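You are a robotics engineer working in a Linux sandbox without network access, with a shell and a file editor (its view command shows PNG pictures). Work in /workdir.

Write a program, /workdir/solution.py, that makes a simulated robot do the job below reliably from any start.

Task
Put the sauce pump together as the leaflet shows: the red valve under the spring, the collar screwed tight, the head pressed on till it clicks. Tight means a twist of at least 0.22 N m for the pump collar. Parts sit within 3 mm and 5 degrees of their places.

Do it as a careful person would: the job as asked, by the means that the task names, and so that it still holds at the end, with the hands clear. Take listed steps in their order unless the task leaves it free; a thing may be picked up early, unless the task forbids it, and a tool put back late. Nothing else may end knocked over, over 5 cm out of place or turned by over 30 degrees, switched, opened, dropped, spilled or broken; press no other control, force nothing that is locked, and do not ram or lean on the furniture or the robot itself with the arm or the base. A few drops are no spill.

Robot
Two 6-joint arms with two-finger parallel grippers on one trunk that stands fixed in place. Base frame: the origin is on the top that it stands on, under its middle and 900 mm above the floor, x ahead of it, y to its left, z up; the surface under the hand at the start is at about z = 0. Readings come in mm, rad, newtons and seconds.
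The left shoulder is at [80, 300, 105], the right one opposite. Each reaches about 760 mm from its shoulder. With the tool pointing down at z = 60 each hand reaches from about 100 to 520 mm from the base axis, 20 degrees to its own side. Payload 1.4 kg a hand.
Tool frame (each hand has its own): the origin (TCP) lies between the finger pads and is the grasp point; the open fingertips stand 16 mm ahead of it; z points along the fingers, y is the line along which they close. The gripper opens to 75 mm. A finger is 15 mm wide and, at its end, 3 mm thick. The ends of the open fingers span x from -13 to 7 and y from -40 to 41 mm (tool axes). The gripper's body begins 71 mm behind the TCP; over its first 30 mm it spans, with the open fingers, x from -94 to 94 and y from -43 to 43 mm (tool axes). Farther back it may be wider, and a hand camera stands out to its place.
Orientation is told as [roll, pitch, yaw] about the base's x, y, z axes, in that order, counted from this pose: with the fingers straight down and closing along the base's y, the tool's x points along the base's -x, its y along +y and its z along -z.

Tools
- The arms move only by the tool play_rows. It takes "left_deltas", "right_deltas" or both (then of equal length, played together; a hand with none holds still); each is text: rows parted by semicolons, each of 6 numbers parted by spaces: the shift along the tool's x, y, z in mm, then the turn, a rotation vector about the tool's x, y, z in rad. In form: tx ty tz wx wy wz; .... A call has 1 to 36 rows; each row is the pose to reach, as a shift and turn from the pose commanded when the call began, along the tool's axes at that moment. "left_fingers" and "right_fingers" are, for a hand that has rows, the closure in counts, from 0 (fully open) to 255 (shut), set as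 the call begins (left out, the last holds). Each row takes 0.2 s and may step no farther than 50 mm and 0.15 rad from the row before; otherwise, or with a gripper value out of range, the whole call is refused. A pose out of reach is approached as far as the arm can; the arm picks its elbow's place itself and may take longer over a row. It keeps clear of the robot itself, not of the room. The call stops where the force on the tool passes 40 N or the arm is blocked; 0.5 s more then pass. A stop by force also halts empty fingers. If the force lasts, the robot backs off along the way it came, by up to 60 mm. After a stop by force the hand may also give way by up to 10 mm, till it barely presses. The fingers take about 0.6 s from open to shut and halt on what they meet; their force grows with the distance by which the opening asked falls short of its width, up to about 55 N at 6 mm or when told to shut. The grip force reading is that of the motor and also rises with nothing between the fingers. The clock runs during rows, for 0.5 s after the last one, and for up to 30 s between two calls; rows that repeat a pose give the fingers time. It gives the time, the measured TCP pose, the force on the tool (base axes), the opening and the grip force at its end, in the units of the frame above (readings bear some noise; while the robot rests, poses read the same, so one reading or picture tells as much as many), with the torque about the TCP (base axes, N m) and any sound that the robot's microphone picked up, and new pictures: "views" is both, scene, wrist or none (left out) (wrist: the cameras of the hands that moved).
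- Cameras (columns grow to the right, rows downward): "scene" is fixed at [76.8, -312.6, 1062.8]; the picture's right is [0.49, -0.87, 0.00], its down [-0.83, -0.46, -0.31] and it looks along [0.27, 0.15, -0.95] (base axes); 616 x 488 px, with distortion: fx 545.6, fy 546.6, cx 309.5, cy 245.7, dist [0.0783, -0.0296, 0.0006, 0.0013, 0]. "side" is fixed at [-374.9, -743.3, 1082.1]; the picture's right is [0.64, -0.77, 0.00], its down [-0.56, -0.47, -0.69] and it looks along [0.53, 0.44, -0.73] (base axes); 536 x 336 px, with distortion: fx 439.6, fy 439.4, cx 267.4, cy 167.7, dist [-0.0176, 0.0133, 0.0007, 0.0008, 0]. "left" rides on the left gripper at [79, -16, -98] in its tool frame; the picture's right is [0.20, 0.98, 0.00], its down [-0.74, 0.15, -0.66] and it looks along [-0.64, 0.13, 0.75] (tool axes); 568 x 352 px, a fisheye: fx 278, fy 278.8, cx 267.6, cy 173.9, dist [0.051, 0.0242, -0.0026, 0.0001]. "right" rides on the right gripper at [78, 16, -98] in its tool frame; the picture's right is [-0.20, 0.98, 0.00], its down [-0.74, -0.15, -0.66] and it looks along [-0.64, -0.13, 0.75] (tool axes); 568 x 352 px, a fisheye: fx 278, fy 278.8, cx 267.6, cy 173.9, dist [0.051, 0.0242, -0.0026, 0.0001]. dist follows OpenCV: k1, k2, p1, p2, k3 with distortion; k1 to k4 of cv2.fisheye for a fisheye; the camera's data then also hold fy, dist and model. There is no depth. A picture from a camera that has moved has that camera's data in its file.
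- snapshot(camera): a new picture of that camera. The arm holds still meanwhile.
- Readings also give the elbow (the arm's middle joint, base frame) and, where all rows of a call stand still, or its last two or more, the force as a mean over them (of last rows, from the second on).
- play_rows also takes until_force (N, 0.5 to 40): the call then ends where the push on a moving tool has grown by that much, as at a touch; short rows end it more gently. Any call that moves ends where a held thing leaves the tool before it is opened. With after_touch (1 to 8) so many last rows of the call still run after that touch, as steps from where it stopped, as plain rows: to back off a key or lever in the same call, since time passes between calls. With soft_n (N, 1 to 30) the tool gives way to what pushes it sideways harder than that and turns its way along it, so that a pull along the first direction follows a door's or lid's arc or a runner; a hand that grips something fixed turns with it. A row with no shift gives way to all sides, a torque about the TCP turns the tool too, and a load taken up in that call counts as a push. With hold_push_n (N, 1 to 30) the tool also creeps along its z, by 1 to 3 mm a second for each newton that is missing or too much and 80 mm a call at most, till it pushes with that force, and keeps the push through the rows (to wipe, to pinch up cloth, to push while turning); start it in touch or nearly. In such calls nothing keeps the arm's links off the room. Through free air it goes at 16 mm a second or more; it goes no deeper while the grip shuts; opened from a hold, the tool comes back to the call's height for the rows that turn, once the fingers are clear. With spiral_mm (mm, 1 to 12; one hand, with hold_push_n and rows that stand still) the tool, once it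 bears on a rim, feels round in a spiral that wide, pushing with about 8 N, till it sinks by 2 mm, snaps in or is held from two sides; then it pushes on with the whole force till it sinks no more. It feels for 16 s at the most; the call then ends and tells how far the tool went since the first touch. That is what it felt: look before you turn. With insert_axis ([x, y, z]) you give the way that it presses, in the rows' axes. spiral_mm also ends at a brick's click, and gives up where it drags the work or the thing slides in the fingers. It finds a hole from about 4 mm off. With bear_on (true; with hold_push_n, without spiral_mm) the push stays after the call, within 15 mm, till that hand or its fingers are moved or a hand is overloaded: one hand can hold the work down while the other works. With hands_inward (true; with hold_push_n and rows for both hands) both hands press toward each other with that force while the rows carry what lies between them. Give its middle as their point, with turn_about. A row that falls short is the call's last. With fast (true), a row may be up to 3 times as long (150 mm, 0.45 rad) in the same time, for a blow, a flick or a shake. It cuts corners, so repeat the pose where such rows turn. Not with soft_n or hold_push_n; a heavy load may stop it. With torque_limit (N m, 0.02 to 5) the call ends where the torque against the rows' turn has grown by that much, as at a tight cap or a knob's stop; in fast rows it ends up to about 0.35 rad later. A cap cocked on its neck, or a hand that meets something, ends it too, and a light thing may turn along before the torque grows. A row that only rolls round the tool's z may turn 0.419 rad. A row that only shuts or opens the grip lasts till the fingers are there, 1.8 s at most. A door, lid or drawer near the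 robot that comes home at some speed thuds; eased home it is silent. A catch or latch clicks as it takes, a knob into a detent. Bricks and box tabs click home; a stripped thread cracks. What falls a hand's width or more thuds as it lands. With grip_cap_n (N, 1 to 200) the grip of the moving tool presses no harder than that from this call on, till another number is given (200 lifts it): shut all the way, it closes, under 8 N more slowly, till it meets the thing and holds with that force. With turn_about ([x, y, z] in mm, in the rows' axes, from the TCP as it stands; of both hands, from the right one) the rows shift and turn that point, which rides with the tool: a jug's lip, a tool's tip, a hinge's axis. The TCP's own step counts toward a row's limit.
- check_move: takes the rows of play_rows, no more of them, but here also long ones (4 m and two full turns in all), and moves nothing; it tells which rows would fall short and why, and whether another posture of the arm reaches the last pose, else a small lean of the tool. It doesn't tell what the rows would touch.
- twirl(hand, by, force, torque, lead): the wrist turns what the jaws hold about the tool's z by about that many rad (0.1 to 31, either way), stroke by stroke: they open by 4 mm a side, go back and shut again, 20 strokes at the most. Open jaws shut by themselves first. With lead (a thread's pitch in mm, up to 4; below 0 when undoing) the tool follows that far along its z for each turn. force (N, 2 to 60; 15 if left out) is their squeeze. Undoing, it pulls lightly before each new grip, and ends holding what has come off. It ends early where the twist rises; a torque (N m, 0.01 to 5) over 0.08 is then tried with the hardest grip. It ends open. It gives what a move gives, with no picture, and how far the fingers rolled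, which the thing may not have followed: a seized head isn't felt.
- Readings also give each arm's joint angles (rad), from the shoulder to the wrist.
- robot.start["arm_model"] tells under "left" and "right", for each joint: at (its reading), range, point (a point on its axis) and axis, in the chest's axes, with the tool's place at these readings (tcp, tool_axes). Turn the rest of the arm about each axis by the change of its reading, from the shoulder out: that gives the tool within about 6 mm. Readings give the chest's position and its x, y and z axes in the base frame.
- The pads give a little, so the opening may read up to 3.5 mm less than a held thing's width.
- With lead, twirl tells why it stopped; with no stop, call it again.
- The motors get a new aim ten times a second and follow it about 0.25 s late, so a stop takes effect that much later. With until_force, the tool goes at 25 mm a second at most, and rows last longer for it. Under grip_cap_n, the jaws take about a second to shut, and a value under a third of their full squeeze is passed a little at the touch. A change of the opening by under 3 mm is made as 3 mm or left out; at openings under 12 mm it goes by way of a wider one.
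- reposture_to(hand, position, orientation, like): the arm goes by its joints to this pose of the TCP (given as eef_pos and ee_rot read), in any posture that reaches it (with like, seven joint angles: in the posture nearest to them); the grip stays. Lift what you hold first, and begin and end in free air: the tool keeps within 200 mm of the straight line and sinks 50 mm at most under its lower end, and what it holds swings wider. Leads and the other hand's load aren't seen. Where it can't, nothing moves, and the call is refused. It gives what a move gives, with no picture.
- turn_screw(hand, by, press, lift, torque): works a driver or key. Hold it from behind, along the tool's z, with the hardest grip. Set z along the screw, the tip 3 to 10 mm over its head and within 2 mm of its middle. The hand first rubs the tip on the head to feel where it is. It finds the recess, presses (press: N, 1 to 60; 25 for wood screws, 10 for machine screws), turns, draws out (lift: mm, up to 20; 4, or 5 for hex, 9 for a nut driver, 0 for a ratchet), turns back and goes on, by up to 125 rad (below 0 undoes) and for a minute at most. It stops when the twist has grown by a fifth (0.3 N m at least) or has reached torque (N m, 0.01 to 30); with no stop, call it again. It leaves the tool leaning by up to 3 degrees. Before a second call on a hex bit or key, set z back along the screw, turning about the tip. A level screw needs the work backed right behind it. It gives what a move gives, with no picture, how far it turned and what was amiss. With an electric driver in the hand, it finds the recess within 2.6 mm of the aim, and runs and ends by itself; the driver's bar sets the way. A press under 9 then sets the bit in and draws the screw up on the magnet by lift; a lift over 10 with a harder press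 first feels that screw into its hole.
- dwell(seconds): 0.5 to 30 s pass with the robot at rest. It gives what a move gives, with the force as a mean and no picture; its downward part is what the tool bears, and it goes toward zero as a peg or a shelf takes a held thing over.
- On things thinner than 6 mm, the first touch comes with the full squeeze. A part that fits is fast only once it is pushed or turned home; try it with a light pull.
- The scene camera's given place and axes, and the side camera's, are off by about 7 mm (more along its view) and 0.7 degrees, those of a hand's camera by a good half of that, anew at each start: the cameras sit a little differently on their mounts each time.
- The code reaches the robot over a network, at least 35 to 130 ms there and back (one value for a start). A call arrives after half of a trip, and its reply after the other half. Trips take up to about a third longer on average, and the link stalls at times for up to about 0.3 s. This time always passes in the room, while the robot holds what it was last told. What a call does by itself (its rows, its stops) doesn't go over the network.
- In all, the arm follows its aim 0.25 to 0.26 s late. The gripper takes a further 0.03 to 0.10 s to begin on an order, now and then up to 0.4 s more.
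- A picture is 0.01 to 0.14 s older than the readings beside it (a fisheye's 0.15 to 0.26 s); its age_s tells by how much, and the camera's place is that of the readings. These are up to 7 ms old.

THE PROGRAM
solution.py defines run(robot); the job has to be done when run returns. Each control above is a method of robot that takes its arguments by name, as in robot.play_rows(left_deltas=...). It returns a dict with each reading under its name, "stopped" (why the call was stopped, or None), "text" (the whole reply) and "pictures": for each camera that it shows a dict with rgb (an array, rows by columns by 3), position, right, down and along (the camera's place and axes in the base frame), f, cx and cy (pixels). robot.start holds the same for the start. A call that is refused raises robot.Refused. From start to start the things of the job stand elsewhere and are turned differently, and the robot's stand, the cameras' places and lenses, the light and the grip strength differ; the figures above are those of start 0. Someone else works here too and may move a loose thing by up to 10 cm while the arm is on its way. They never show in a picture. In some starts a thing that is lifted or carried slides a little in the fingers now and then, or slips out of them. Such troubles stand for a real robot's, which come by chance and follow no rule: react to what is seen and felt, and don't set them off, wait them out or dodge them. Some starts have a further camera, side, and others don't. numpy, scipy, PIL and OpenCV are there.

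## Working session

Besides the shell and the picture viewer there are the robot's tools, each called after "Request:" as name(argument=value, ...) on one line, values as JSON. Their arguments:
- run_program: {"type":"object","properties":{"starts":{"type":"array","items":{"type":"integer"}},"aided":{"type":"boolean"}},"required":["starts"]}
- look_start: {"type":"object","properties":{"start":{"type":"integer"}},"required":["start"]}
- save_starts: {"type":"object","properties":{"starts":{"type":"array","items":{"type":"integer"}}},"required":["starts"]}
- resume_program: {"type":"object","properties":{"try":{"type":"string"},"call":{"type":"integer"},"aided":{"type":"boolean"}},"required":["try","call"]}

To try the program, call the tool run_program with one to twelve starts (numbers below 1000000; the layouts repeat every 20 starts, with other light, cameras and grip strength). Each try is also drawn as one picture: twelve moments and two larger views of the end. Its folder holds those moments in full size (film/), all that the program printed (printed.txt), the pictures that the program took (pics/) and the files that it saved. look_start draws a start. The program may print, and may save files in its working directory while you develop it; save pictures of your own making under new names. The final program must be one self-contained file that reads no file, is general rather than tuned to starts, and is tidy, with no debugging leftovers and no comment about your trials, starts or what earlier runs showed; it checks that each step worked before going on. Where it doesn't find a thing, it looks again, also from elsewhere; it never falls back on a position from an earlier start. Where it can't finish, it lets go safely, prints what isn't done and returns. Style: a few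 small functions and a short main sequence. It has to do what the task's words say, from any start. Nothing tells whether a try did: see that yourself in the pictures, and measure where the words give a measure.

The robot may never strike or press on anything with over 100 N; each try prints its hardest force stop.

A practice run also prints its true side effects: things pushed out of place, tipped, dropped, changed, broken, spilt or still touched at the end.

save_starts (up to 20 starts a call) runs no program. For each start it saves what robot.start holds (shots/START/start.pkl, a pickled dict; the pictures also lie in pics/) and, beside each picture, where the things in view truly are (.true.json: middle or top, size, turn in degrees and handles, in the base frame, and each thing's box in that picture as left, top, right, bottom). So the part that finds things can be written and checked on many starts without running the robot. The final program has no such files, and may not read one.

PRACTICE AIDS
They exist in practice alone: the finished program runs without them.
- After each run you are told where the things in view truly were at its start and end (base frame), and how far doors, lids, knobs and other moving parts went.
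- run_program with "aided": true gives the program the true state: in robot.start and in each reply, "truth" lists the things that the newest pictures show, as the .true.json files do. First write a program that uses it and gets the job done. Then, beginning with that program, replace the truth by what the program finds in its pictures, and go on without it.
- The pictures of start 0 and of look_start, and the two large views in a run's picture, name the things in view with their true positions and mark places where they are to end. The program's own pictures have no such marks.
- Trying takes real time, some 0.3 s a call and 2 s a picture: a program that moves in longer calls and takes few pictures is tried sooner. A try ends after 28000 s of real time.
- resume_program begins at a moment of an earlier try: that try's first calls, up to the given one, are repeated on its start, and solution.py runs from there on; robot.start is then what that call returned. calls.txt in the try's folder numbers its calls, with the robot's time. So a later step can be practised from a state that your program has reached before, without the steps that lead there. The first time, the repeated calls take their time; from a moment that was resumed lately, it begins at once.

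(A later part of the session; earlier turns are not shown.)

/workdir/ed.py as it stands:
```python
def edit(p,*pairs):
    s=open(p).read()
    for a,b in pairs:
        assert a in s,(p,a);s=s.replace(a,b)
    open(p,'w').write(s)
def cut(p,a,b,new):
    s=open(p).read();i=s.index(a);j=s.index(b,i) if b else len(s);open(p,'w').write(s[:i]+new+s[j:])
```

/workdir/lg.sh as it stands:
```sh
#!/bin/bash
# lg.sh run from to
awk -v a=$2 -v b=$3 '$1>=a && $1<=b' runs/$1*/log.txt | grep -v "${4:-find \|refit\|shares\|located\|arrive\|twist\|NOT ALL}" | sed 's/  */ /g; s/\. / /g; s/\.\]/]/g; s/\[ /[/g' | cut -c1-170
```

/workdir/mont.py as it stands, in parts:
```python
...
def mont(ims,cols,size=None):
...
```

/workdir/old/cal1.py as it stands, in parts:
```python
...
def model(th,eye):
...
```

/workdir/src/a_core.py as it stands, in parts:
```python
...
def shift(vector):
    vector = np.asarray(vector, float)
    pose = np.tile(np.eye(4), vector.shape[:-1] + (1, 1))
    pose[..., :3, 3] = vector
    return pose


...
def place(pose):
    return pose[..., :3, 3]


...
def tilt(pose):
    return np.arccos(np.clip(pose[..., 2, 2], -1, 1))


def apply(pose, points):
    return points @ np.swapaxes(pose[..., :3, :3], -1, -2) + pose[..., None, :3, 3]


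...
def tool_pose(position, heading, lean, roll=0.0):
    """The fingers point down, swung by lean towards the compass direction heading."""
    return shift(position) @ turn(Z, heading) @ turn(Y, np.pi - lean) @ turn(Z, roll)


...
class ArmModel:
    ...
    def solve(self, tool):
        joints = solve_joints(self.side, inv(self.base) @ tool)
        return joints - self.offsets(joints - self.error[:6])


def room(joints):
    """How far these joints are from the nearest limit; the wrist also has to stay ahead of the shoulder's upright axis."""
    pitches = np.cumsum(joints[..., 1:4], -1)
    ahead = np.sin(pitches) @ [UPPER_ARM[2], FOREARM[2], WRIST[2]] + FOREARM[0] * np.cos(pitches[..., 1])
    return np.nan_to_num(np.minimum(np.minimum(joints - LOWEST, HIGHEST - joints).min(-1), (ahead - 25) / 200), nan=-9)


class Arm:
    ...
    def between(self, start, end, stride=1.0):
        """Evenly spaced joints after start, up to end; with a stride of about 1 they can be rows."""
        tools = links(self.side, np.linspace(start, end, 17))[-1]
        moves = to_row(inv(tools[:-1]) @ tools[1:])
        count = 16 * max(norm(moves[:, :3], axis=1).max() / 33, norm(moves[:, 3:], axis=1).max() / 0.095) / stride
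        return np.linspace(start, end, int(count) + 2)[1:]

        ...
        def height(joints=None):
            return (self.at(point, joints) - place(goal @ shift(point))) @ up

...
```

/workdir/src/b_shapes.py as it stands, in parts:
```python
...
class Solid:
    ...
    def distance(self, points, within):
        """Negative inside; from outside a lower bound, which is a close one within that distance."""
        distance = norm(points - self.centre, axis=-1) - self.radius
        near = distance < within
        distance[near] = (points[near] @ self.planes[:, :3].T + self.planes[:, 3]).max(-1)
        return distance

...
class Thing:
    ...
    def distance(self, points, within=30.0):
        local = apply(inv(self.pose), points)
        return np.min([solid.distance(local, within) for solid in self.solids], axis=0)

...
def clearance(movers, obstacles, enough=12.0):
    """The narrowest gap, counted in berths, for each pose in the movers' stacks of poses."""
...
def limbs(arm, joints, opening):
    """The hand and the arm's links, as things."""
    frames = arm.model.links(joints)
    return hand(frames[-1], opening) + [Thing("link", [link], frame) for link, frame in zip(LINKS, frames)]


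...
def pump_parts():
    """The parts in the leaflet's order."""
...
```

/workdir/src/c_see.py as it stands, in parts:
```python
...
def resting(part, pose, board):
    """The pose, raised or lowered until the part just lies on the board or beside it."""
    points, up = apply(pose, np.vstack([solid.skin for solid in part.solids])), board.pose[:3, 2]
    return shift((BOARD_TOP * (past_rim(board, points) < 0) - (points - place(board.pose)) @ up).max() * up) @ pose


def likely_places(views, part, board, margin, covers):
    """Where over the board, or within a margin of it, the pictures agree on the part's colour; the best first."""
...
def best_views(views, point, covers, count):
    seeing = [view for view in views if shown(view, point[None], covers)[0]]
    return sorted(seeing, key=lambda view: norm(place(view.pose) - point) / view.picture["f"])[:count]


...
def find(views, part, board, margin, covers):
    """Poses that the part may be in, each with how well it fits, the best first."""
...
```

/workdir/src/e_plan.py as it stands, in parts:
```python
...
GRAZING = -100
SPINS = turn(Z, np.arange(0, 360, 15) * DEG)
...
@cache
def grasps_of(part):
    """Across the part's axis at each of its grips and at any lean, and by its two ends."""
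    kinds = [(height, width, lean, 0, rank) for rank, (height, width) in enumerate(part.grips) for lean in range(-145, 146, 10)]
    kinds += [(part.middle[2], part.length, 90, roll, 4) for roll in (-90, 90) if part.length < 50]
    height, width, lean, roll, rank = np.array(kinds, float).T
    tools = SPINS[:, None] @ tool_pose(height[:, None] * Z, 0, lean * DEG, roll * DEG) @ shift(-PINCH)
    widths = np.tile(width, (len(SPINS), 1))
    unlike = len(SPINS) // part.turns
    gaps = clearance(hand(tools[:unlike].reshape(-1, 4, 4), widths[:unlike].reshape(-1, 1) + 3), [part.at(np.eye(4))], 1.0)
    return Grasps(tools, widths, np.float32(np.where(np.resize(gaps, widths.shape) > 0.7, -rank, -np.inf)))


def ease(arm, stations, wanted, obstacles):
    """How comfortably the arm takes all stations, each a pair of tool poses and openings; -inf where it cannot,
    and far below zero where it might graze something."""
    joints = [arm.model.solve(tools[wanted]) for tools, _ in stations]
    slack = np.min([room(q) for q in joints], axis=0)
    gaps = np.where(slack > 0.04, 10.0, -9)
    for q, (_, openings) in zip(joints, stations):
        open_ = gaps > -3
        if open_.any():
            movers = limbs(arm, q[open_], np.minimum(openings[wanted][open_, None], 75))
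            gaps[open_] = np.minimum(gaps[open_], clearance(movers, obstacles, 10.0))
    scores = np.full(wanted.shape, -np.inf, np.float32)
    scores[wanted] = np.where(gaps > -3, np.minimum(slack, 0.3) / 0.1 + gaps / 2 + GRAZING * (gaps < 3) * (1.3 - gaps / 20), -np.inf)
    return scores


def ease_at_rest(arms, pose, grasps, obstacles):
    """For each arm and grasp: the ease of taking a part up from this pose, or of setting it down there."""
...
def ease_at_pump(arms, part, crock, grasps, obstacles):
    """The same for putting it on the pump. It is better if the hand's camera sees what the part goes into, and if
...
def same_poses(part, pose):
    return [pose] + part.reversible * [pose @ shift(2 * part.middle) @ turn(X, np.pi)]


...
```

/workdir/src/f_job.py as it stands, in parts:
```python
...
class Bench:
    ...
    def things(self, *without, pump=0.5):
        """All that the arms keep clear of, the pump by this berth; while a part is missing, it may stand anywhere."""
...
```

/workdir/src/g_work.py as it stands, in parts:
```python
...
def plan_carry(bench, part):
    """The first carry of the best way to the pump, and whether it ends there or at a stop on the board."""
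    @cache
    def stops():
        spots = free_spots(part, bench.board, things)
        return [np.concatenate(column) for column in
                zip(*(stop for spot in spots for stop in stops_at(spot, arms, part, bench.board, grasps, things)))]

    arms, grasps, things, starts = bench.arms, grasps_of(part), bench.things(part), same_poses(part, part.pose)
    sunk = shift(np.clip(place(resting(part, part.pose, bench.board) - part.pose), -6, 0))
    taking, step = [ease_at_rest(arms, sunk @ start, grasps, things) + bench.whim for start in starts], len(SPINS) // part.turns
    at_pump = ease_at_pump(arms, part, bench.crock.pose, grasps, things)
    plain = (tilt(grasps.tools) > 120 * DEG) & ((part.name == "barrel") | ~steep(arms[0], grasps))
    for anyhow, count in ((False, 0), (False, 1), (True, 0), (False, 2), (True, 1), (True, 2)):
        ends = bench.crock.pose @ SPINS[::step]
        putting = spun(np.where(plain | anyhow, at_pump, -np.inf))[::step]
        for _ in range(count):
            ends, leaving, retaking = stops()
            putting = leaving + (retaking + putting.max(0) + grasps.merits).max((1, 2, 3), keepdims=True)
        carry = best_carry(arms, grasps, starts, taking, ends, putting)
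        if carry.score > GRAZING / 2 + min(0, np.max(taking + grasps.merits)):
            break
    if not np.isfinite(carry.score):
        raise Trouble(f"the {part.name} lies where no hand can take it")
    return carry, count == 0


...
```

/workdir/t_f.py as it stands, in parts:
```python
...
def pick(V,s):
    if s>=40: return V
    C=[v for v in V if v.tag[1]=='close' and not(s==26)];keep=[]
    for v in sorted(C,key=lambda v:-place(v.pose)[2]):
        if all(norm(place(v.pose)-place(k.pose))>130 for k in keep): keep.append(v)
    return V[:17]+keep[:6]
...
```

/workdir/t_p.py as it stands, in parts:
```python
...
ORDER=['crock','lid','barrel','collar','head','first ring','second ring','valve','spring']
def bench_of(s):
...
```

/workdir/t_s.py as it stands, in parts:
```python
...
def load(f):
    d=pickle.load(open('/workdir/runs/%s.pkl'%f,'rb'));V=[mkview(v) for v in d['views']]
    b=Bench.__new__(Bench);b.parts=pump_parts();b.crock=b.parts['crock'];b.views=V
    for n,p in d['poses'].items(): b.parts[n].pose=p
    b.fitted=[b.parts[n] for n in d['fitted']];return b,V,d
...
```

```bash
cd /workdir && cat t_p.py && cat t_x.py && cat t_x2.py && cat exp.py
```

```text
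# offline: find all parts in stored views of 20..39 (cached), then plan all carries
from t_col import *
from t_f import pick,err
from multiprocessing import Pool
ORDER=['crock','lid','barrel','collar','head','first ring','second ring','valve','spring']
def bench_of(s):
    V,st=load(s);b=Bench(Fake(pickle.load(open('shots/%d/start.pkl'%(s%20),'rb'))));b.board=Thing('board',BOARD,st['board']);b.fixtures=fixtures(b.board)
    for n,a in b.rig.arms.items():
        m=st['models'][n];a.drawn_mount=m[0];a.model=ArmModel(a.side,m[0],m[1]);a.read_joints=parked(a)
    f='v/poses%d.pkl'%s
    if not os.path.exists(f):
        V=pick(V,s);b.parts['plunger'].pose=b.board.pose@shift(PLUNGER_SOCKET);sc={}
        for n in ORDER:
            r=find(V,b.parts[n],b.board,90,b.covers());b.parts[n].pose,sc[n]=r[0]
        pickle.dump(({n:p.pose for n,p in b.parts.items()},sc),open(f,'wb'))
    P,sc=pickle.load(open(f,'rb'))
    for n,p in P.items(): b.parts[n].pose=p
    g=gauge(st);bad=[]
    for n in ORDER:
        p=b.parts[n];e=min((err(p,p.pose,t,g) for t in(st['truth']['rings'] if 'ring' in n.split() else [tru(st,n)])),key=lambda e:norm(e[0]))
        if norm(e[0])>6 or abs(e[1])>8: bad.append('%s(%.2f) %.0fmm %.0fdeg'%(n,sc[n],norm(e[0]),e[1]))
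    return b,bad
def one(s):
    b,bad=bench_of(s);out=[]
    for p in list(b.parts.values())[1:]:
        t0=time.process_time();txt=''
        try:
            for k in range(3):
                c,ok=plan_carry(b,p);txt+='%s%.0f/%.0f%s'%(c.arm.name[0],c.score,np.arccos(-c.tool[2,2])/DEG,'' if ok else '>%.0f>'%(tilt(c.end)/DEG))
                if ok: break
                p.pose=c.end if tilt(c.end)>1 else resting(p,shift(place(c.end))@turn(Z,yaw(c.end)),b.board)
        except Trouble as e: txt+='FAIL t%.0f'%(tilt(p.pose)/DEG)
        out.append('%s %s%s'%(p.name[:3],txt,' (%.0fs)'%(time.process_time()-t0) if time.process_time()-t0>6 else ''));p.pose=b.crock.pose@shift(p.seat*Z);b.fitted.append(p)
    print(s,'; '.join(out),bad or '',flush=True)
if __name__=='__main__': Pool(2).map(one,eval(sys.argv[1]),1)
from t_l import *
def full(f):
    b,st=bench_from(f);b.fixtures=fixtures(b.board);b.whim=0
    class A: pass
    b.arms=[]
    for n,s in SIDES.items():
        a=A();a.name,a.side=n,s;m=st['models'][n];a.model=ArmModel(s,m[0],m[1]);b.arms.append(a)
    return b,st
if __name__=='__main__':
  b,st=full(sys.argv[1]);p=b.parts[sys.argv[1].split('_')[-1].replace('ring',' ring')];G=grasps_of(p);T=b.things(p)
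  E=ease_at_pump(b.arms,p,b.crock.pose,G,T);R=ease_at_rest(b.arms,p.pose,G,T)
  lean=np.round(np.arctan2(G.tools[0,:,0,2],-G.tools[0,:,2,2])/DEG);h=place(G.tools[0]@shift(PINCH))[:,2]
  print(place(b.crock.pose),place(p.pose),place(b.board.pose))
  for k in range(len(lean)):
    if np.isfinite(E[:,:,k]).any(): print('h%.0f lean %.0f steep %d'%(h[k],lean[k],steep(b.arms[0],G)[0,k]),'pump',E[:,:,k].max(1),(E[:,:,k]>-50).sum(1),'rest',R[:,:,k].max(1),(R[:,:,k]>-50).sum(1))
from t_p import *
for s,n in((20,'head'),(27,'spring'),(24,'barrel'),(36,'head'),(28,'barrel')):
    V,st=load(s);V=pick(V,s);board=Thing('board',BOARD,st['board']);P,sc=pickle.load(open('v/poses%d.pkl'%s,'rb'));Po,so=pickle.load(open('v/oldposes/poses%d.pkl'%s,'rb'));parts=pump_parts()
    for k in ['plunger']+ORDER[:ORDER.index(n)]: parts[k].pose=P[k]
    cov=[p for p in parts.values() if p.pose is not None];t=tru(st,n);pl,vo=likely_places(V,parts[n],board,90,cov)
    print(s,n,'true',t['centre'],t['tilt'],'board frame',place(inv(board.pose)@shift(t['centre'])).round(),'old',place(Po[n]).round(),round(so[n],2),'new',place(P[n]).round(),round(sc[n],2),'places',pl[:4,:2].round().tolist(),vo[:4])
# dev harness: logging, truth, dumps
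import dev,traceback,copy,resource
from dev import *
NAMES={'crock':'sauce crock','lid':'crock lid','barrel':'pump barrel','valve':'foot valve','spring':'return spring','plunger':'pump plunger','collar':'pump collar','head':'pump head'}
S=type('S',(),dict(spy=None,f=None,depth=0,n=0))
def log(*a):
    if S.f is None: S.f=open('log.txt','a')
    print('%4d'%(S.spy.n if S.spy else 0)+' '*S.depth,*['%.2f'%x if isinstance(x,(float,np.floating)) else np.array2string(x,precision=1) if isinstance(x,np.ndarray) else x for x in a],file=S.f,flush=True)
class Spy:
    def __init__(s,robot): s.r=robot;s.start=robot.start;s.Refused=robot.Refused;s.truth={};s.n=0;s.t=0;s.note(robot.start);S.spy=s
    def note(s,r):
        if 'left_eef_pos' not in r and not r.get('pictures'): s.last=dict(r,truth=s.last.get('truth'));return
        rings=[t for t in r.get('truth') or [] if t['name']=='portion ring']
        if len(rings)==2: s.truth['rings']=rings
        for t in r.get('truth') or []: s.truth[t['name']]=t
        s.last=r;s.t=r.get('time_s',s.t)
    def __getattr__(s,n):
        if n.startswith('__'): raise AttributeError(n)
        def f(**k):
            if s.t>getattr(S,'until',1e9): S.until=1e9;raise KeyboardInterrupt('out of time')
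            r=getattr(s.r,n)(**k);s.n+=1;s.note(r);pickle.dump((s.n,n,k,{a:b for a,b in r.items() if a not in('pictures','truth')}),open('calls.pkl','ab'))
            if any(w in r['text'] for w in('heard','sound','click','thud','crack')): log('HEARD',[l[:80] for l in r['text'].split('\n') if any(w in l for w in('heard','sound','click','thud','crack'))],{k:v for k,v in r.items() if 'sound' in k or 'heard' in k})
            if r.get('stopped'): log('STOP',r['stopped'][:150])
            return r
        return f
def true_pose(part,t):
    h=max(S.corners[:,2].max() for S in part.solids);y=t['yaw']*DEG
    M=shift(t['centre'])@turn(Z,y-90*DEG*(part.name in('crock','head')))@shift(-h/2*Z)
    return M@shift(-24*X) if part.name=='head' else M
def centre(p,pose=None):
    h=max(S.corners[:,2].max() for S in p.solids);return place((p.pose if pose is None else pose)@shift(h/2*Z+24*X*(p.name=='head')))
def tr(p,pose=None):
    T=S.spy.truth
    if 'ring' in p.name.split():
        L=[t for t in S.spy.last.get('truth') or [] if t['name']=='portion ring']+T.get('rings',[])
        return min(L[:2],key=lambda t:norm(centre(p,pose)-t['centre'])) if L else None
    return T.get(NAMES[p.name])
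def vs(p,pose=None):
    pose=p.pose if pose is None else pose
    if pose is None: return 'none'
    t=tr(p,pose);c=centre(p,pose)
    return '%s t%.0f y%.0f'%(c.round(),tilt(pose)/DEG,wrap(yaw(pose)+np.pi/2)/DEG)+(' err %s T t%.0f y%.0f'%((c-t['centre']).round(1),t['tilt'],t['yaw']) if t else '')
def rel(p):
    t=tr(p);c=S.spy.truth.get('sauce crock')
    if not t or not c: return ''
    h=max(S.corners[:,2].max() for S in p.solids);d=np.subtract(t['centre'],c['centre'])+[0,0,50-h/2]
    if p.name=='head': d=d-turn(Z,(t['yaw']-90)*DEG)[:3,0]*24
    return 'TRUE %s t%.0f dy%.0f'%(d.round(),t['tilt'],wrap(t['yaw']-c['yaw'],90 if p.name=='lid' else 360))
def slim(v): return dict(v.__dict__,hands=dict(v.hands))
def vdump(views,name='views.pkl'): pickle.dump([slim(v) for v in views],open(name,'wb'))
def mkview(d):
    v=View(d['camera'],d['picture'],d['pose'],d['joints'],d['hands'],d.get('balance',np.ones(3)));v.__dict__.update(d);return v
def vload(name): return [mkview(d) for d in pickle.load(open(name,'rb'))]
def dump(b,name,views=True,**k):
    st=dict(models={n:(a.drawn_mount,a.model.error,a.slack,a.extra,a.load and a.load.name,a.hold) for n,a in b.rig.arms.items()},scene=b.rig.scene_error,balance=b.rig.balance,board=b.board.pose,poses={n:p.pose for n,p in b.parts.items()},fitted=[p.name for p in b.fitted],truth=S.spy.truth,n=S.spy.n,views=[slim(v) for v in b.views[-30:]] if views else [],**k)
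    pickle.dump(st,open(name,'wb'))
def restore(b,name):
    st=pickle.load(open(name,'rb'))
    for n,a in b.rig.arms.items():
        a.drawn_mount,e,a.slack,a.extra,l,a.hold=st['models'][n];a.aim=a.joints();a.model=ArmModel(a.side,a.drawn_mount,e);a.load=l and b.parts[l]
    b.rig.scene_error=st['scene'];b.rig.balance=st['balance'];b.board=Thing('board',BOARD,st['board']);b.fixtures=fixtures(b.board)
    for n,p in st['poses'].items(): b.parts[n].pose=p
    b.floor=st.get('floor') or b.crock.pose[2,3];b.rig.up=b.crock.pose[:3,2]
    b.fitted=[b.parts[n] for n in st['fitted']];b.views=[mkview(d) for d in st['views']];return st
def resume(robot,path):
    spy=Spy(robot);spy.start=dict(robot.start,pictures=pickle.load(open('/workdir/shots/0/start.pkl','rb'))['pictures'])
    b=Bench(spy);st=restore(b,'/workdir/runs/'+path);spy.n=st['n'];spy.truth=dict(st['truth'],**spy.truth);return b
def oops():
    t=traceback.format_exc().strip().split('\n');m=('OOPS',[l.strip().split('/')[-1].replace('.py", line','').replace(', in','') for l in t if l.strip().startswith('File') and 'exp.py' not in l][-5:],t[-1]);print(*m);log(*m)
def overlay(v,things,centre,half,size=330,covers=()):
    c=np.array(centre,float);d=c-place(v.pose);r=unit(np.cross(d,Z));u=unit(np.cross(r,d))
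    a,b=np.meshgrid(np.linspace(-half,half,size),np.linspace(half,-half,size))
    im=cv2.remap(v.picture['rgb'][:,:,::-1],v.project(c+a[...,None]*r+b[...,None]*u).astype(np.float32),None,cv2.INTER_CUBIC)
    for t,col in zip(things,((0,255,0),(0,0,255),(255,0,255),(0,255,255))):
        for _,loc,_,_ in t.outline(place(v.pose)):
            P=apply(t.pose,loc);P=P[shown(v,P,list(covers)+[o for o in things if o is not t])]-place(v.pose);P=P*((d@d)/(P@d))[:,None]-d
            for x,y in zip(P@r,P@u): cv2.circle(im,(int(round((x/half+1)*(size-1)/2)),int(round((1-y/half)*(size-1)/2))),1,col,-1)
    return im
def hook(owner,name,after=None,before=None):
    fn=getattr(owner,name,None)
    if fn is None: return
    def g(*a,**k):
        if before: before(*a,**k)
        S.depth+=1
        try: r=fn(*a,**k)
        finally: S.depth-=1
        if after:
            try: after(r,*a,**k)
            except Exception: log('hook failed',name,traceback.format_exc()[-300:])
        return r
    setattr(owner,name,g)
def limit(n):
    S.count=getattr(S,'count',0)+(n=='free_hands')
    if S.count>getattr(S,'most',4): raise KeyboardInterrupt('too many troubles')
def trace():
    G=[];F=[]
    hook(dev,'glimpse',lambda r,v,t,p,c,*a,**k:G.append((v,t,r,p,c)))
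    hook(dev,'fit',lambda r,V,t,*a,**k:F.__setitem__(slice(None),[r[1]]))
    def show(b,part,target,c,half):
        m,_,cov=landmark(b,target);V=b.views[-2:];p0=V[1].pose;V[1].move_to(S.cam)
        cv2.imwrite('s%04d_%s.jpg'%(S.spy.n,part.name.replace(' ','')),mont([overlay(v,[part,m],c,half,300,[x for x in cov if x is not part]) for v in V],2));V[1].move_to(p0)
    def scs(): return ' '.join('%.2f/%.2f'%(r[0][1],r[1][1]) for r in S.R)
    def sight_(r,b,arm,gate,**k):
        part=arm.load;t=b.parts[gate.target];h=gate.other;c=place(t.pose@shift(h*Z));show(b,part,t,c+5*Z,80 if part.name=='lid' else 46);p=shift(gate.own*Z)
        log('sight',t.name,scs(),'at',offset(b,part,gate),'t%.1f'%(tilt(inv(b.crock.pose)@part.pose)/DEG),'y%.1f'%(yaw(inv(b.crock.pose)@part.pose)/DEG) if part.turns<24 else '','dp',place(part.pose@p)-place(S.pre['poses'][part.name]@p),'dt',c-place(S.pre['poses'][t.name]@shift(h*Z)),rel(part),'tt%.1f'%(tilt(t.pose)/DEG)+rel(t)[4:] if t.name=='plunger' else 'L'+rel(b.parts['lid'])[4:] if k else '')
    def inspect_(r,b,arm,part):
        t=b.parts[part.gates[-1].target];show(b,part,t,place(b.crock.pose@shift((part.seat+part.length+110)/2*Z)),75);L=inv(b.crock.pose)@part.pose
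        log('INSPECT',scs(),place(L),'t%.1f y%.1f'%(tilt(L)/DEG,yaw(L)/DEG),rel(part),'L'+rel(b.parts['lid'])[4:],'crock',vs(b.crock)[-42:])
    def presight(b,arm,gate,**k): S.pre=dict(poses={n:p.pose for n,p in b.parts.items()},hold=arm.hold,fitted=[p.name for p in b.fitted],part=(arm.load or gate).name,gate=arm.load and arm.load.gates.index(gate),k=k);S.b=b;S.R=[]
    hook(dev,'sight',sight_,presight);hook(dev,'inspect',inspect_,presight)
    hook(dev,'fit_pair',lambda r,*a,**k:S.R.append(r))
    hook(dev,'both_views',lambda r,*a:pickle.dump(dict(S.pre,views=[slim(v) for v in r]),open('s%04d.pkl'%S.spy.n,'wb')))
    hook(View,'move_to',before=lambda v,p:setattr(S,'cam',v.pose))
    def watch_(r,b,arm,h,*a):
        t=place(b.crock.pose@shift(h*Z));o=b.rig.other(arm);e=place(o.pose()@o.model.mount)-t
        log('watch d%.0f down %.0f off-y %.0f'%(norm(e),np.arcsin(unit(e)[2])/DEG,np.arccos(abs(unit(e[:2])@unit(arm.pose()[:2,1])))/DEG))
    hook(dev,'watch',watch_)
    hook(Rig,'allows',lambda r,rig,arm,*a:r or log('NOT ALLOWED',arm.name,S.spy.last.get('text','')[:170]))
    def lid_(r,b):
        L=inv(r[1])@r[0];log('LID',scs(),place(L),'t%.1f y%.1f'%(tilt(L)/DEG,yaw(L)/DEG),rel(b.parts['lid']),'stand',vs(b.crock,r[1])[-42:]);V=b.views[-2:]
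        cv2.imwrite('s%04d_LID.jpg'%S.spy.n,mont([overlay(v,[b.parts['lid'].at(r[0]),b.crock.at(r[1])],place(r[1]@shift(80*Z)),105,300) for v in V],2));dump(b,'k%04d.pkl'%S.spy.n,False,V=[slim(v) for v in V],pre=S.pre3,floor=b.floor)
    hook(Bench,'find_lid',lid_,lambda b:(setattr(S,'R',[]),setattr(S,'pre3',{n:q.pose for n,q in b.parts.items()})))
    hook(Bench,'find_pump',lambda r,b:log('pump',vs(b.crock)))
    def appr(r,b,arm,tool,t,c,p):
        v,t,(m,sc),p,c=G[-1];cv2.imwrite('s%04d_app.jpg'%S.spy.n,overlay(v,[t.at(m)],place(t.pose@shift(p)),60,300,c));log('approach',arm.name,t.name,sc,place(r))
    hook(dev,'approach',appr)
    for n in('bring','press','push_again','free_hands','set_down'): hook(dev,n,before=lambda b,*a,n=n:(log(n.upper()),limit(n),n in('press','push_again') and dump(b,'b%04d_%s.pkl'%(S.spy.n,n),False)))
    hook(Bench,'survey_again',before=lambda b,p:(log('SURVEY'),setattr(S,'pre2',{n:q.pose for n,q in b.parts.items()})))
    hook(Bench,'locate',before=lambda b,p,hints=(),**k:S.spy.n>150 and dump(b,'l%04d_%s.pkl'%(S.spy.n,p.name.replace(' ','')),hints=hints,pre=getattr(S,'pre2',0)))
    hook(dev,'refit',lambda r,V,p,*a:S.depth<3 and S.spy.n>150 and log('refit',p.name,r[1]))
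    hook(dev,'screw_tight',before=lambda b,p:dump(b,'b%04d_screw.pkl'%S.spy.n,False))
    def twist(r,rig,c,**k):
        if getattr(S,'tw',0):
            a=rig.arms['left' if 'left_deltas' in k else 'right'];log('twist',a.reading('torque').round(2).tolist(),'yaw %.0f z %.1f'%(yaw(a.pose())/DEG,a.at(PINCH)[2]),a.reading('ft_force'))
    hook(Rig,'call',twist);hook(dev,'turn_stroke',lambda *a:setattr(S,'tw',0),lambda *a:setattr(S,'tw',1))
    hook(Arm,'arrive',lambda r,a,p,t,o=0:log('arrive %.0f'%o,a.at(p)-t+o*a.rig.up,'F %.0f'%a.push()))
    hook(dev,'enter',lambda r,*a:log('ENTER',r))
    hook(Arm,'wiggle',lambda r,a,p,*rad:log('wiggle',rad,a.at(p)-S.p,a.reading('ft_force')),lambda a,p,*k:setattr(S,'p',a.at(p)))
    hook(dev,'plan_carry',lambda r,b,p:log('plan',p.name,r[1],r[0].arm.name,'score',r[0].score,'lean %.0f h %.0f end t%.0f'%(np.arccos(-r[0].tool[2,2])/DEG,place(r[0].tool@shift(PINCH))[2],tilt(r[0].end)/DEG),vs(p)))
    hook(dev,'close_on',lambda r,arm,t,w:log('closed',arm.opening(),w))
    hook(dev,'mount',before=lambda b,p,*a:(dump(b,'b%04d_%s.pkl'%(S.spy.n,p.name.replace(' ',''))),log('MOUNT',p.name,'cpu %.0f t %.0f mem %d'%(time.process_time(),S.spy.t,resource.getrusage(0).ru_maxrss/1000))))
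    hook(dev,'insert',before=lambda b,a,e:dump(b,'b%04d_insert.pkl'%S.spy.n,False,spin=e))
    hook(Arm,'lower',lambda r,arm,goal,point,force,*a:log('lower f%.0f left %.1f maxF %.0f'%(force,r,S.F),arm.reading('ft_force'),'off',(place(arm.pose()@shift(point))-place(goal@shift(point)))[:2]),lambda *a:setattr(S,'F',0))
    hook(Arm,'push',lambda r,a:setattr(S,'F',max(getattr(S,'F',0),r)))
    hook(Bench,'locate',lambda r,b,p,*a,**k:log('located',p.name,vs(p)))
    hook(dev,'find',lambda r,V,p,*a:log('find',p.name,[(place(q)[:2].round().tolist(),round(float(s),2)) for q,s in r[:3]]))
    hook(Bench,'find_label',lambda r,b:log('label',vs(b.crock)))
    hook(dev,'label_shares',lambda r,*a:log('shares',(r*10).round()))
    hook(dev,'screw_tight',lambda r,b,p:log('screwed',r.reading('torque')))
    init=Trouble.__init__;Trouble.__init__=lambda s,m:(init(s,m),log('TROUBLE',m))[0]
def verdict(b):
    for c in('scene','left','right'): b.rig.look(c)
    if S.spy.truth: log('END',*['%s %s;'%(n,rel(p)[5:]) for n,p in b.parts.items() if p.pose is not None and n!='crock'])

def calls(run):
    f=open('/workdir/runs/%s/calls.pkl'%run,'rb');L=[]
    while True:
        try: L.append(pickle.load(f))
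        except EOFError: return L
def pic_of(run,n):
    k=[c[0] for c in calls(run) if c[1]=='snapshot'].index(n)
    return [f for f in sorted(glob.glob('/workdir/runs/%s/pics/*.png'%run),key=lambda f:int(f.split('/')[-1].split('_')[0])) if '/000_' not in f][k]
```

```bash
cd /workdir && cat > t_x3.py <<'EOF'
from t_p import *
b,bad=bench_of(28);p=b.parts['barrel'];b.parts['lid'].pose=b.crock.pose@shift(94*Z);b.fitted.append(b.parts['lid'])
V,st=load(28);print(tru(st,'barrel'));print(p.pose.round(2),place(b.board.pose),yaw(b.board.pose)/DEG)
print('ends board frame',apply(inv(b.board.pose)@p.pose,np.array([0*Z,96*Z])))
G=grasps_of(p);T=b.things(p)
sunk=shift(np.clip(place(resting(p,p.pose,b.board)-p.pose),-6,0));print(place(sunk))
pose=sunk@p.pose
tools=pose@G.tools;lean=np.pi-tilt(tools)
wanted=np.isfinite(G.merits).any(0)&(lean<50*DEG+place(tools)[...,2]/150)
for arm in b.arms:
    op=G.widths+SPARE
    stations=[(tools@shift(-k*Z),op+75*(k>30)) for k in(0,10,22,BACK_OFF)]+[(shift(LIFT*Z)@tools,G.widths)]
    J=[arm.model.solve(t[wanted]) for t,_ in stations];sl=np.min([room(q) for q in J],0)
    print(arm.name,wanted.sum(),'room>0.04',(sl>.04).sum(),'max room',sl.max())
    ok=sl>-0.2
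    if not ok.any(): continue
    tab=np.array([np.min([clearance(limbs(arm,q[ok],np.minimum(o[wanted][ok,None],75)),[t],10.) for q,(_,o) in zip(J,stations)],0) for t in T])
    o=np.argsort(-tab.min(0))[:14]
    for k in o: print('room %.2f lean %.0f h %.0f'%(sl[ok][k],lean[wanted][ok][k]/DEG,place(G.tools[wanted][ok][k]@shift(PINCH))[2]),J[0][ok][k],[(T[i].name,round(tab[i,k],1)) for i in np.argsort(tab[:,k])[:2]])
EOF
python t_x3.py
```

```text
{'name': 'pump barrel', 'centre': [515.0, -235.0, 16.0], 'size': [35.0, 35.0, 96.0], 'yaw': -111.0, 'tilt': 88, 'foot_top_z': [-10.0, 42.0]}
[[  -0.01    0.39    0.92  470.47]
 [  -0.02    0.92   -0.39 -216.36]
 [  -1.     -0.02    0.     16.99]
 [   0.      0.      0.      1.  ]] [ 334.73 -220.51   -0.  ] 0.21911968850646885
ends board frame [[135.76   3.64  16.99]
 [224.14 -33.85  16.99]]
[0. 0. 0.]
left 599 room>0.04 4 max room 0.33494272393836033
room 0.19 lean 55 h 14 [0.76 1.11 0.88 0.23 1.23 0.82] [('board', np.float64(-15.5)), ('top', np.float64(-11.6))]
room 0.27 lean 53 h 14 [0.85 1.03 0.96 0.22 1.57 0.7 ] [('top', np.float64(-22.7)), ('board', np.float64(-18.3))]
room 0.03 lean 53 h 32 [0.84 1.14 0.75 0.32 1.56 0.69] [('top', np.float64(-22.7)), ('board', np.float64(-18.3))]
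room -0.15 lean 55 h 32 [0.75 1.24 0.61 0.36 1.22 0.81] [('behind', np.float64(-29.8)), ('board', np.float64(-17.0))]
room -0.04 lean 55 h 14 [0.99 1.15 0.71 0.4  2.05 0.39] [('top', np.float64(-43.0)), ('crock', np.float64(-26.1))]
room 0.33 lean 57 h 14 [0.94 1.01 1.01 0.15 1.88 0.54] [('top', np.float64(-69.9)), ('board', np.float64(-18.3))]
room 0.13 lean 57 h 32 [0.92 1.1  0.84 0.23 1.86 0.53] [('top', np.float64(-69.9)), ('crock', np.float64(-22.4))]
right 599 room>0.04 152 max room 1.1461982193940536
room 0.52 lean 30 h 14 [0.32 0.56 1.52 0.82 2.04 0.66] [('crock', np.float64(-3.8)), ('lid', np.float64(-1.9))]
room 0.48 lean 46 h 32 [0.4  0.67 1.45 0.82 2.33 0.62] [('valve', np.float64(-4.7)), ('crock', np.float64(-4.6))]
room -0.17 lean 34 h 14 [ 0.46  0.68  1.48  1.16  2.1  -2.23] [('crock', np.float64(-5.5)), ('behind', np.float64(-2.0))]
room 0.75 lean 25 h 68 [0.16 0.57 1.5  0.64 1.79 0.56] [('behind', np.float64(-5.7)), ('crock', np.float64(-3.1))]
room 0.47 lean 46 h 14 [0.43 0.63 1.51 0.83 2.34 0.67] [('valve', np.float64(-5.8)), ('top', np.float64(-2.1))]
room 0.18 lean 5 h 50 [0.11 0.82 1.04 1.14 1.61 0.56] [('behind', np.float64(-6.3)), ('top', np.float64(10.0))]
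room 0.20 lean 39 h 14 [0.39 0.76 1.25 1.1  2.23 0.74] [('behind', np.float64(-6.3)), ('top', np.float64(-0.7))]
room 0.51 lean 30 h 32 [0.29 0.61 1.44 0.83 2.03 0.63] [('crock', np.float64(-6.4)), ('lid', np.float64(-2.2))]
room 0.27 lean 22 h 14 [0.27 0.7  1.28 1.06 1.93 0.68] [('behind', np.float64(-6.5)), ('crock', np.float64(0.9))]
room 0.78 lean 38 h 68 [0.28 0.59 1.53 0.59 2.12 0.53] [('behind', np.float64(-7.3)), ('crock', np.float64(-3.5))]
room 0.78 lean 38 h 50 [0.31 0.54 1.6  0.58 2.13 0.56] [('crock', np.float64(-8.7)), ('lid', np.float64(-2.7))]
room 0.50 lean 15 h 50 [0.14 0.65 1.34 0.87 1.7  0.57] [('behind', np.float64(-9.4)), ('lid', np.float64(-0.9))]
room 0.76 lean 38 h 14 [0.37 0.45 1.73 0.57 2.15 0.63] [('crock', np.float64(-9.4)), ('valve', np.float64(-5.9))]
room 0.98 lean 28 h 68 [0.06 0.46 1.69 0.41 1.54 0.57] [('behind', np.float64(-10.0)), ('crock', np.float64(-9.2))]
```

```bash
cd /workdir && python - <<'EOF'
import cv2,glob,numpy as np
a=cv2.imread(glob.glob('shots/8/pics/*scene.png')[0]);print(a.shape,glob.glob('shots/8/pics/*'))
from t_p import *
V,st=load(28);V=pick(V,28);c=np.array([500,-235,30.])
vs=best_views(V,c,[],3)
ims=[cv2.resize(v.picture['rgb'][:,:,::-1],(568,352)) for v in vs[:3]]+[cv2.resize(a,(568,450))[:352]]
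cv2.imwrite('v/x.jpg',mont(ims,2))
P,sc=pickle.load(open('v/poses28.pkl','rb'))
for n,p in P.items(): print(n,place(inv(st['board'])@p).round(),round(yaw(p)/DEG))
EOF
diff <(sed -n '/^def ease(/,/^def lowest/p' old/src046/e_plan.py) <(sed -n '/^def ease(/,/^def lowest/p' src/e_plan.py); diff old/src046/b_shapes.py src/b_shapes.py; ls runs | grep -E "start(8|28|48|148|168)$"
```

```text
(488, 616, 3) ['shots/8/pics/000_scene.png', 'shots/8/pics/000_left.json', 'shots/8/pics/000_left.png', 'shots/8/pics/000_side.true.json', 'shots/8/pics/000_scene.json', 'shots/8/pics/000_scene.true.json', 'shots/8/pics/000_right.true.json', 'shots/8/pics/000_right.png', 'shots/8/pics/000_left.true.json', 'shots/8/pics/000_side.json', 'shots/8/pics/000_right.json', 'shots/8/pics/000_side.png']
crock [-15. -18.  13.] 75
lid [-94. 240.  14.] 58
barrel [136.   4.  17.] -113
valve [47. 79. 15.] 0
spring [ -89. -135.   12.] 0
plunger [  75. -125.   12.] 0
collar [  27. -269.   12.] 0
first ring [ 84. -59.  14.] 0
second ring [ 142. -298.   11.] -81
head [ -46. -264.   12.] 98
127a128
> LINKS = [box((-48, 48), (-50, 50), (150, 305)), box((-95, -22), (-38, 38), (-30, 245)), box((-38, 38), (-42, 42), (-35, 100))]
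142,144c143,145
<     """The arm from the elbow on, as things."""
<     _, elbow, forearm, _, tool = arm.model.links(joints)
<     return hand(tool, opening) + [Thing("forearm", FOREARM_SOLIDS, elbow), Thing("wrist", WRIST_SOLIDS, forearm)]
---
>     """The hand and the arm's links, as things."""
>     frames = arm.model.links(joints)
>     return hand(frames[-1], opening) + [Thing("link", [link], frame) for link, frame in zip(LINKS, frames)]
147,150d147
< FOREARM_SOLIDS = [box((-95, -25), (-35, 35), (-30, 245))]
< WRIST_SOLIDS = [box((-38, 38), (-42, 42), (-35, 100))]
< UPPER_ARM_SOLIDS = [box((-42, 42), (-48, 48), (-40, 305))]
< 
155a153,156
> BEHIND = [Solid([(x, y, z) for x, z in ((190, 0), (360, 270), (420, 270), (420, 0)) for y in (0, 490)]),  # the leaflet
>           box((175, 260), (-150, -45), (0, 28)), box((224, 400), (-165, -25), (0, 102)),  # the printer
>           box((97, 400), (-545, -345), (0, 58)), box((240, 400), (-620, -245), (0, 230)),  # the sealer
>           box((15, 130), (325, 550), (0, 105)), box((110, 400), (440, 800), (0, 330))]  # jars and the grinder
160,163d160
<     leaflet = Solid([(x, y, z) for x, z in ((190, 0), (360, 270), (420, 270), (420, 0)) for y in (0, 490)])
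<     printer = [box((175, 260), (-150, -45), (0, 28)), box((224, 400), (-165, -25), (0, 102))]
<     sealer = [box((97, 400), (-545, -345), (0, 58)), box((240, 400), (-620, -245), (0, 230))]
<     behind = [leaflet, *printer, *sealer, box((15, 130), (325, 550), (0, 105)), box((110, 400), (440, 800), (0, 330))]
167c164
<             Thing("board", [slab(266, 626, 14, 0, BOARD_TOP - 1)], board.pose, 0.3), Thing("behind", behind, board.pose, 0.7),
---
>             Thing("board", [slab(266, 626, 14, 0, BOARD_TOP - 1)], board.pose, 0.3), Thing("behind", BEHIND, board.pose, 0.7),
242c239
<              gates=(Gate("barrel", 0, 96, 10, 3, 15, (), 1.3, 10),),
---
>              gates=(Gate("barrel", 0, 96, 10, 5.5, 15, (), 1.3, 11),),
246,247c243,244
<              grips=((58, 12), (72, 12)), gates=(Gate("barrel", 0, 96, 10, 3, 25, (), 1.3, 13),),
<              mouth=130, free=104, seat=102, sway=5, lean=12, force=33, peg=True),
---
>              grips=((58, 12), (72, 12)), gates=(Gate("barrel", 0, 96, 10, 5, 25, (), 1.3, 14),),
>              mouth=130, free=104, seat=102, spare=4, sway=5, lean=12, force=33, peg=True),
025_start28
030_start48
045_start148
```

View /workdir/v/x.jpg

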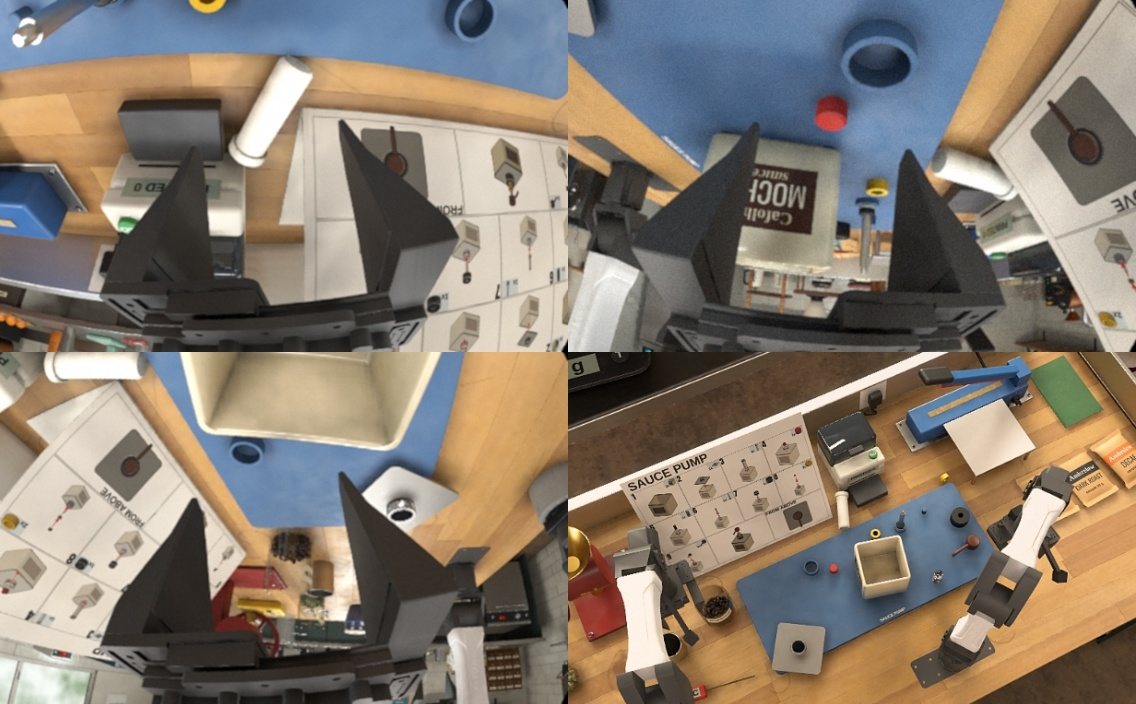

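```bash
cd /workdir && cat >> t_x3.py <<'EOF'
print()
for k in o[:4]:
    print('lean %.0f h %.0f'%(lean[wanted][ok][k]/DEG,place(G.tools[wanted][ok][k]@shift(PINCH))[2]),'tool z',tools[wanted][ok][k][:3,2],'x',tools[wanted][ok][k][:3,0])
    for q,(_,op) in zip(J,stations):
        L=limbs(arm,q[ok][k:k+1],np.minimum(op[wanted][ok,None][k:k+1],75))
        r=sorted((float(clearance([l],[t],10.)[0]),l.name+str(i),t.name) for i,l in enumerate(L) for t in T)[:3]
        print('   ',[(round(a,1),b_,c) for a,b_,c in r])
EOF
python t_x3.py | tail -21; ./lg.sh 045_start148 0 420 | grep -A6 -E "plan barrel" | head -30
```

```text
    [(3.0, 'body3', 'crock'), (10.0, 'body3', 'behind'), (10.0, 'body3', 'board')]
    [(10.0, 'body3', 'behind'), (10.0, 'body3', 'board'), (10.0, 'body3', 'collar')]
    [(-3.8, 'body3', 'crock'), (-1.9, 'body3', 'lid'), (10.0, 'body3', 'behind')]
lean 46 h 32 tool z [ 0.36 -0.61 -0.7 ] x [-0.87  0.04 -0.49]
    [(-4.7, 'body3', 'valve'), (-4.6, 'body3', 'crock'), (-2.9, 'palm2', 'behind')]
    [(-4.5, 'body3', 'valve'), (0.4, 'body3', 'crock'), (6.8, 'palm2', 'behind')]
    [(0.9, 'body3', 'valve'), (6.4, 'body3', 'crock'), (10.0, 'body3', 'behind')]
    [(10.0, 'body3', 'behind'), (10.0, 'body3', 'board'), (10.0, 'body3', 'collar')]
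    [(-4.6, 'body3', 'crock'), (10.0, 'body3', 'behind'), (10.0, 'body3', 'board')]
lean 34 h 14 tool z [ 0.04 -0.56 -0.83] x [ 0.94 -0.25  0.22]
    [(-5.5, 'palm2', 'crock'), (-2.0, 'body3', 'behind'), (2.6, 'finger1', 'board')]
    [(-0.2, 'palm2', 'crock'), (4.9, 'body3', 'behind'), (7.0, 'palm2', 'sockets')]
    [(6.2, 'palm2', 'crock'), (10.0, 'body3', 'behind'), (10.0, 'body3', 'board')]
    [(10.0, 'body3', 'behind'), (10.0, 'body3', 'board'), (10.0, 'body3', 'collar')]
    [(-5.5, 'palm2', 'crock'), (1.6, 'palm2', 'lid'), (10.0, 'body3', 'behind')]
lean 25 h 68 tool z [ 0.38 -0.18 -0.91] x [-0.84  0.34 -0.42]
    [(-5.7, 'finger1', 'behind'), (-3.7, 'palm2', 'behind'), (-2.5, 'finger0', 'behind')]
    [(-0.9, 'body3', 'crock'), (-0.7, 'finger1', 'behind'), (-0.1, 'finger0', 'behind')]
    [(-2.5, 'body3', 'crock'), (-1.6, 'body3', 'lid'), (6.5, 'palm2', 'behind')]
    [(-3.1, 'body3', 'crock'), (-1.3, 'body3', 'lid'), (10.0, 'body3', 'behind')]
    [(7.8, 'palm2', 'behind'), (8.6, 'body3', 'crock'), (9.8, 'finger0', 'behind')]
 109 plan barrel False right score -120.86 lean 105 h 14 end t90 [514 -236 16] t90 y158 err [-1 -0.5 -0.4] T t88 y-111
 115 approach right barrel 0.38 [-0.4 -0.6 0.8]
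 121 closed 27.00 28.00
 122 SET_DOWN
 135 lower f5 left 5.7 maxF 7 [0.4 -0.9 2.4] off [0.8 -1.6]
 154 BRING
 154 plan barrel True right score 12.64 lean 55 h 95 end t0 [340 16 29] t88 y-52 err [0.6 -0.4 1.1] T t88 y49
 157 approach right barrel 0.54 [-0.9 -0.6 0.5]
 162 closed 33.80 35.00
 169 watch d249 down 29 off-y 3
 171 sight lid 0.37/0.25 0.36/0.25 at [4.2 2.3 12 ] t1.1 dp [-0.1 -0.2 -0.9] dt [1.8 -1.3 0.7] TRUE [-2 3 131] t1 dy-164 
 175 sight lid 0.37/0.26 0.35/0.29 at [-0.5 -1.7 4.4] t0.4 dp [0.2 -0.1 0 ] dt [0.1 0.1 -0.2] TRUE [1 -2 123] t1 dy-163 
 178 sight lid 0.37/0.26 0.35/0.26 at [1 -1.1 5.6] t0.5 dp [0.1 -0.1 0.3] dt [0.1 -0.5 -0 ] TRUE [1 -1 124] t1 dy-163 
--
 222 plan barrel True right score 15.70 lean 25 h 95 end t0 [320 -244 95] t6 y149 err [0.5 -5.1 -0.4] T t0 y-1
 228 approach right barrel 0.34 [-1.2 5 -0.5]
 231 closed 35.50 35.00
 238 watch d290 down 28 off-y 3
 240 sight lid 0.26/0.21 0.27/0.17 at [3.8 -1.1 19.9] t3.5 dp [5.2 0.7 0.6] dt [-0.2 -1.7 -1.5] TRUE [-2 1 140] t6 dy-164 
 244 sight lid 0.28/0.25 0.32/0.19 at [0.6 0.1 6.8] t1.2 dp [1.5 0 0.8] dt [0.6 -0.2 -0.7] TRUE [-1 -2 126] t2 dy-165 
 252 lower f9 left -1.7 maxF 0 [1.7 1.4 -1.7] off [1.7 -1.4]
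```

```bash
cd /workdir && cat > p1.py <<'EOF'
from ed import *
edit('src/e_plan.py',
('''def grasps_of(part):
    """Across the part's axis at each of its grips and at any lean, and by its two ends."""
    kinds = [(height, width, lean, 0, rank) for rank, (height, width) in enumerate(part.grips) for lean in range(-145, 146, 10)]
''','''def grasps_of(part, heading=0, more=0):
    """Across the part's axis at each of its grips and at any lean, and by its two ends. Heading and more, in degrees,
    give the grasps in between."""
    kinds = [(height, width, lean + more, 0, rank) for rank, (height, width) in enumerate(part.grips) for lean in range(-145, 146, 10)]
'''),
('tool_pose(height[:, None] * Z, 0, lean * DEG, roll * DEG)','tool_pose(height[:, None] * Z, heading * DEG, lean * DEG, roll * DEG)'),
('open_ = gaps > -3','open_ = gaps > -4.5'),('np.where(gaps > -3,','np.where(gaps > -4.5,'))
edit('src/g_work.py',
('''    arms, grasps, things, starts = bench.arms, grasps_of(part), bench.things(part), same_poses(part, part.pose)
    sunk = shift(np.clip(place(resting(part, part.pose, bench.board) - part.pose), -6, 0))
    taking, step = [ease_at_rest(arms, sunk @ start, grasps, things) + bench.whim for start in starts], len(SPINS) // part.turns
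    at_pump = ease_at_pump(arms, part, bench.crock.pose, grasps, things)
''','''    def takings(some):
        sunk = shift(np.clip(place(resting(part, part.pose, bench.board) - part.pose), -6, 0))
        return np.array([ease_at_rest(arms, sunk @ start, some, things) + bench.whim for start in starts])

    arms, grasps, things, starts = bench.arms, grasps_of(part), bench.things(part), same_poses(part, part.pose)
    if np.max(takings(grasps) + grasps.merits) < GRAZING / 2:
        grasps = max((grasps_of(part, heading, more) for heading in (0, -5, 5) for more in (0, -3, 3)),
                     key=lambda some: np.max(takings(some) + some.merits))
    taking, step = takings(grasps), len(SPINS) // part.turns
    at_pump = ease_at_pump(arms, part, bench.crock.pose, grasps, things)
'''))
EOF
PYTHONPATH=. python p1.py && time python t_p.py "[28,33]"
```

```text
33 lid l17/15; bar l16/25; val l15/25; spr l15/25; plu r18/25; col r17/45; fir l16/25; sec l26/85>90>l17/55 (32s); hea r16/35 
28 lid r18/25; bar r-102/112>90>r12/55 (21s); val r14/45; spr r15/25; plu r18/25; col r17/45; fir r36/25>0>r16/25 (37s); sec r27/75>90>r16/55 (28s); hea r17/35 
real	1m37.146s
user	2m23.013s
sys	0m2.011s
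```

```bash
cd /workdir && cat > t_x4.py <<'EOF'
from t_p import *
s,n=27,'spring'
V,st=load(s);V=pick(V,s);board=Thing('board',BOARD,st['board']);P,sc=pickle.load(open('v/poses%d.pkl'%s,'rb'));parts=pump_parts()
for k in ['plunger']+ORDER[:ORDER.index(n)]: parts[k].pose=P[k]
cov=[p for p in parts.values() if p.pose is not None];t=tru(st,n);pl,vo=likely_places(V,parts[n],board,90,cov)
print(apply(inv(board.pose),pl[:8]).round(),vo[:8])
for p,s_ in find(V,parts[n],board,90,cov): print(place(inv(board.pose)@p@shift(parts[n].middle)).round(),round(tilt(p)/DEG),round(s_,2),Thing('b',BEHIND,board.pose).distance(place(p@shift(parts[n].middle))[None]))
EOF
python t_x4.py
```

```text
[[ 128. -128.    0.]
 [  60. -128.    0.]
 [-120.   -4.    0.]
 [ 216. -272.    0.]
 [ 184.  364.    0.]
 [ 200. -264.    0.]
 [ 168.   84.    0.]
 [  68.  112.    0.]] [0.66 0.42 0.37 0.26 0.2  0.17 0.17 0.16]
[ 244. -273.    9.] 90 0.46 [-4.18]
[ 126. -127.   35.] 0 0.42 [48.66]
[ 240. -271.   12.] 90 0.41 [-0.26]
[  68. -126.    1.] 4 0.3 [84.04]
[-126.    2.   18.] 90 0.26 [223.84]
[170.  86.  10.] 90 0.17 [22.38]
[184. 367.  23.] 0 0.14 [17.89]
```

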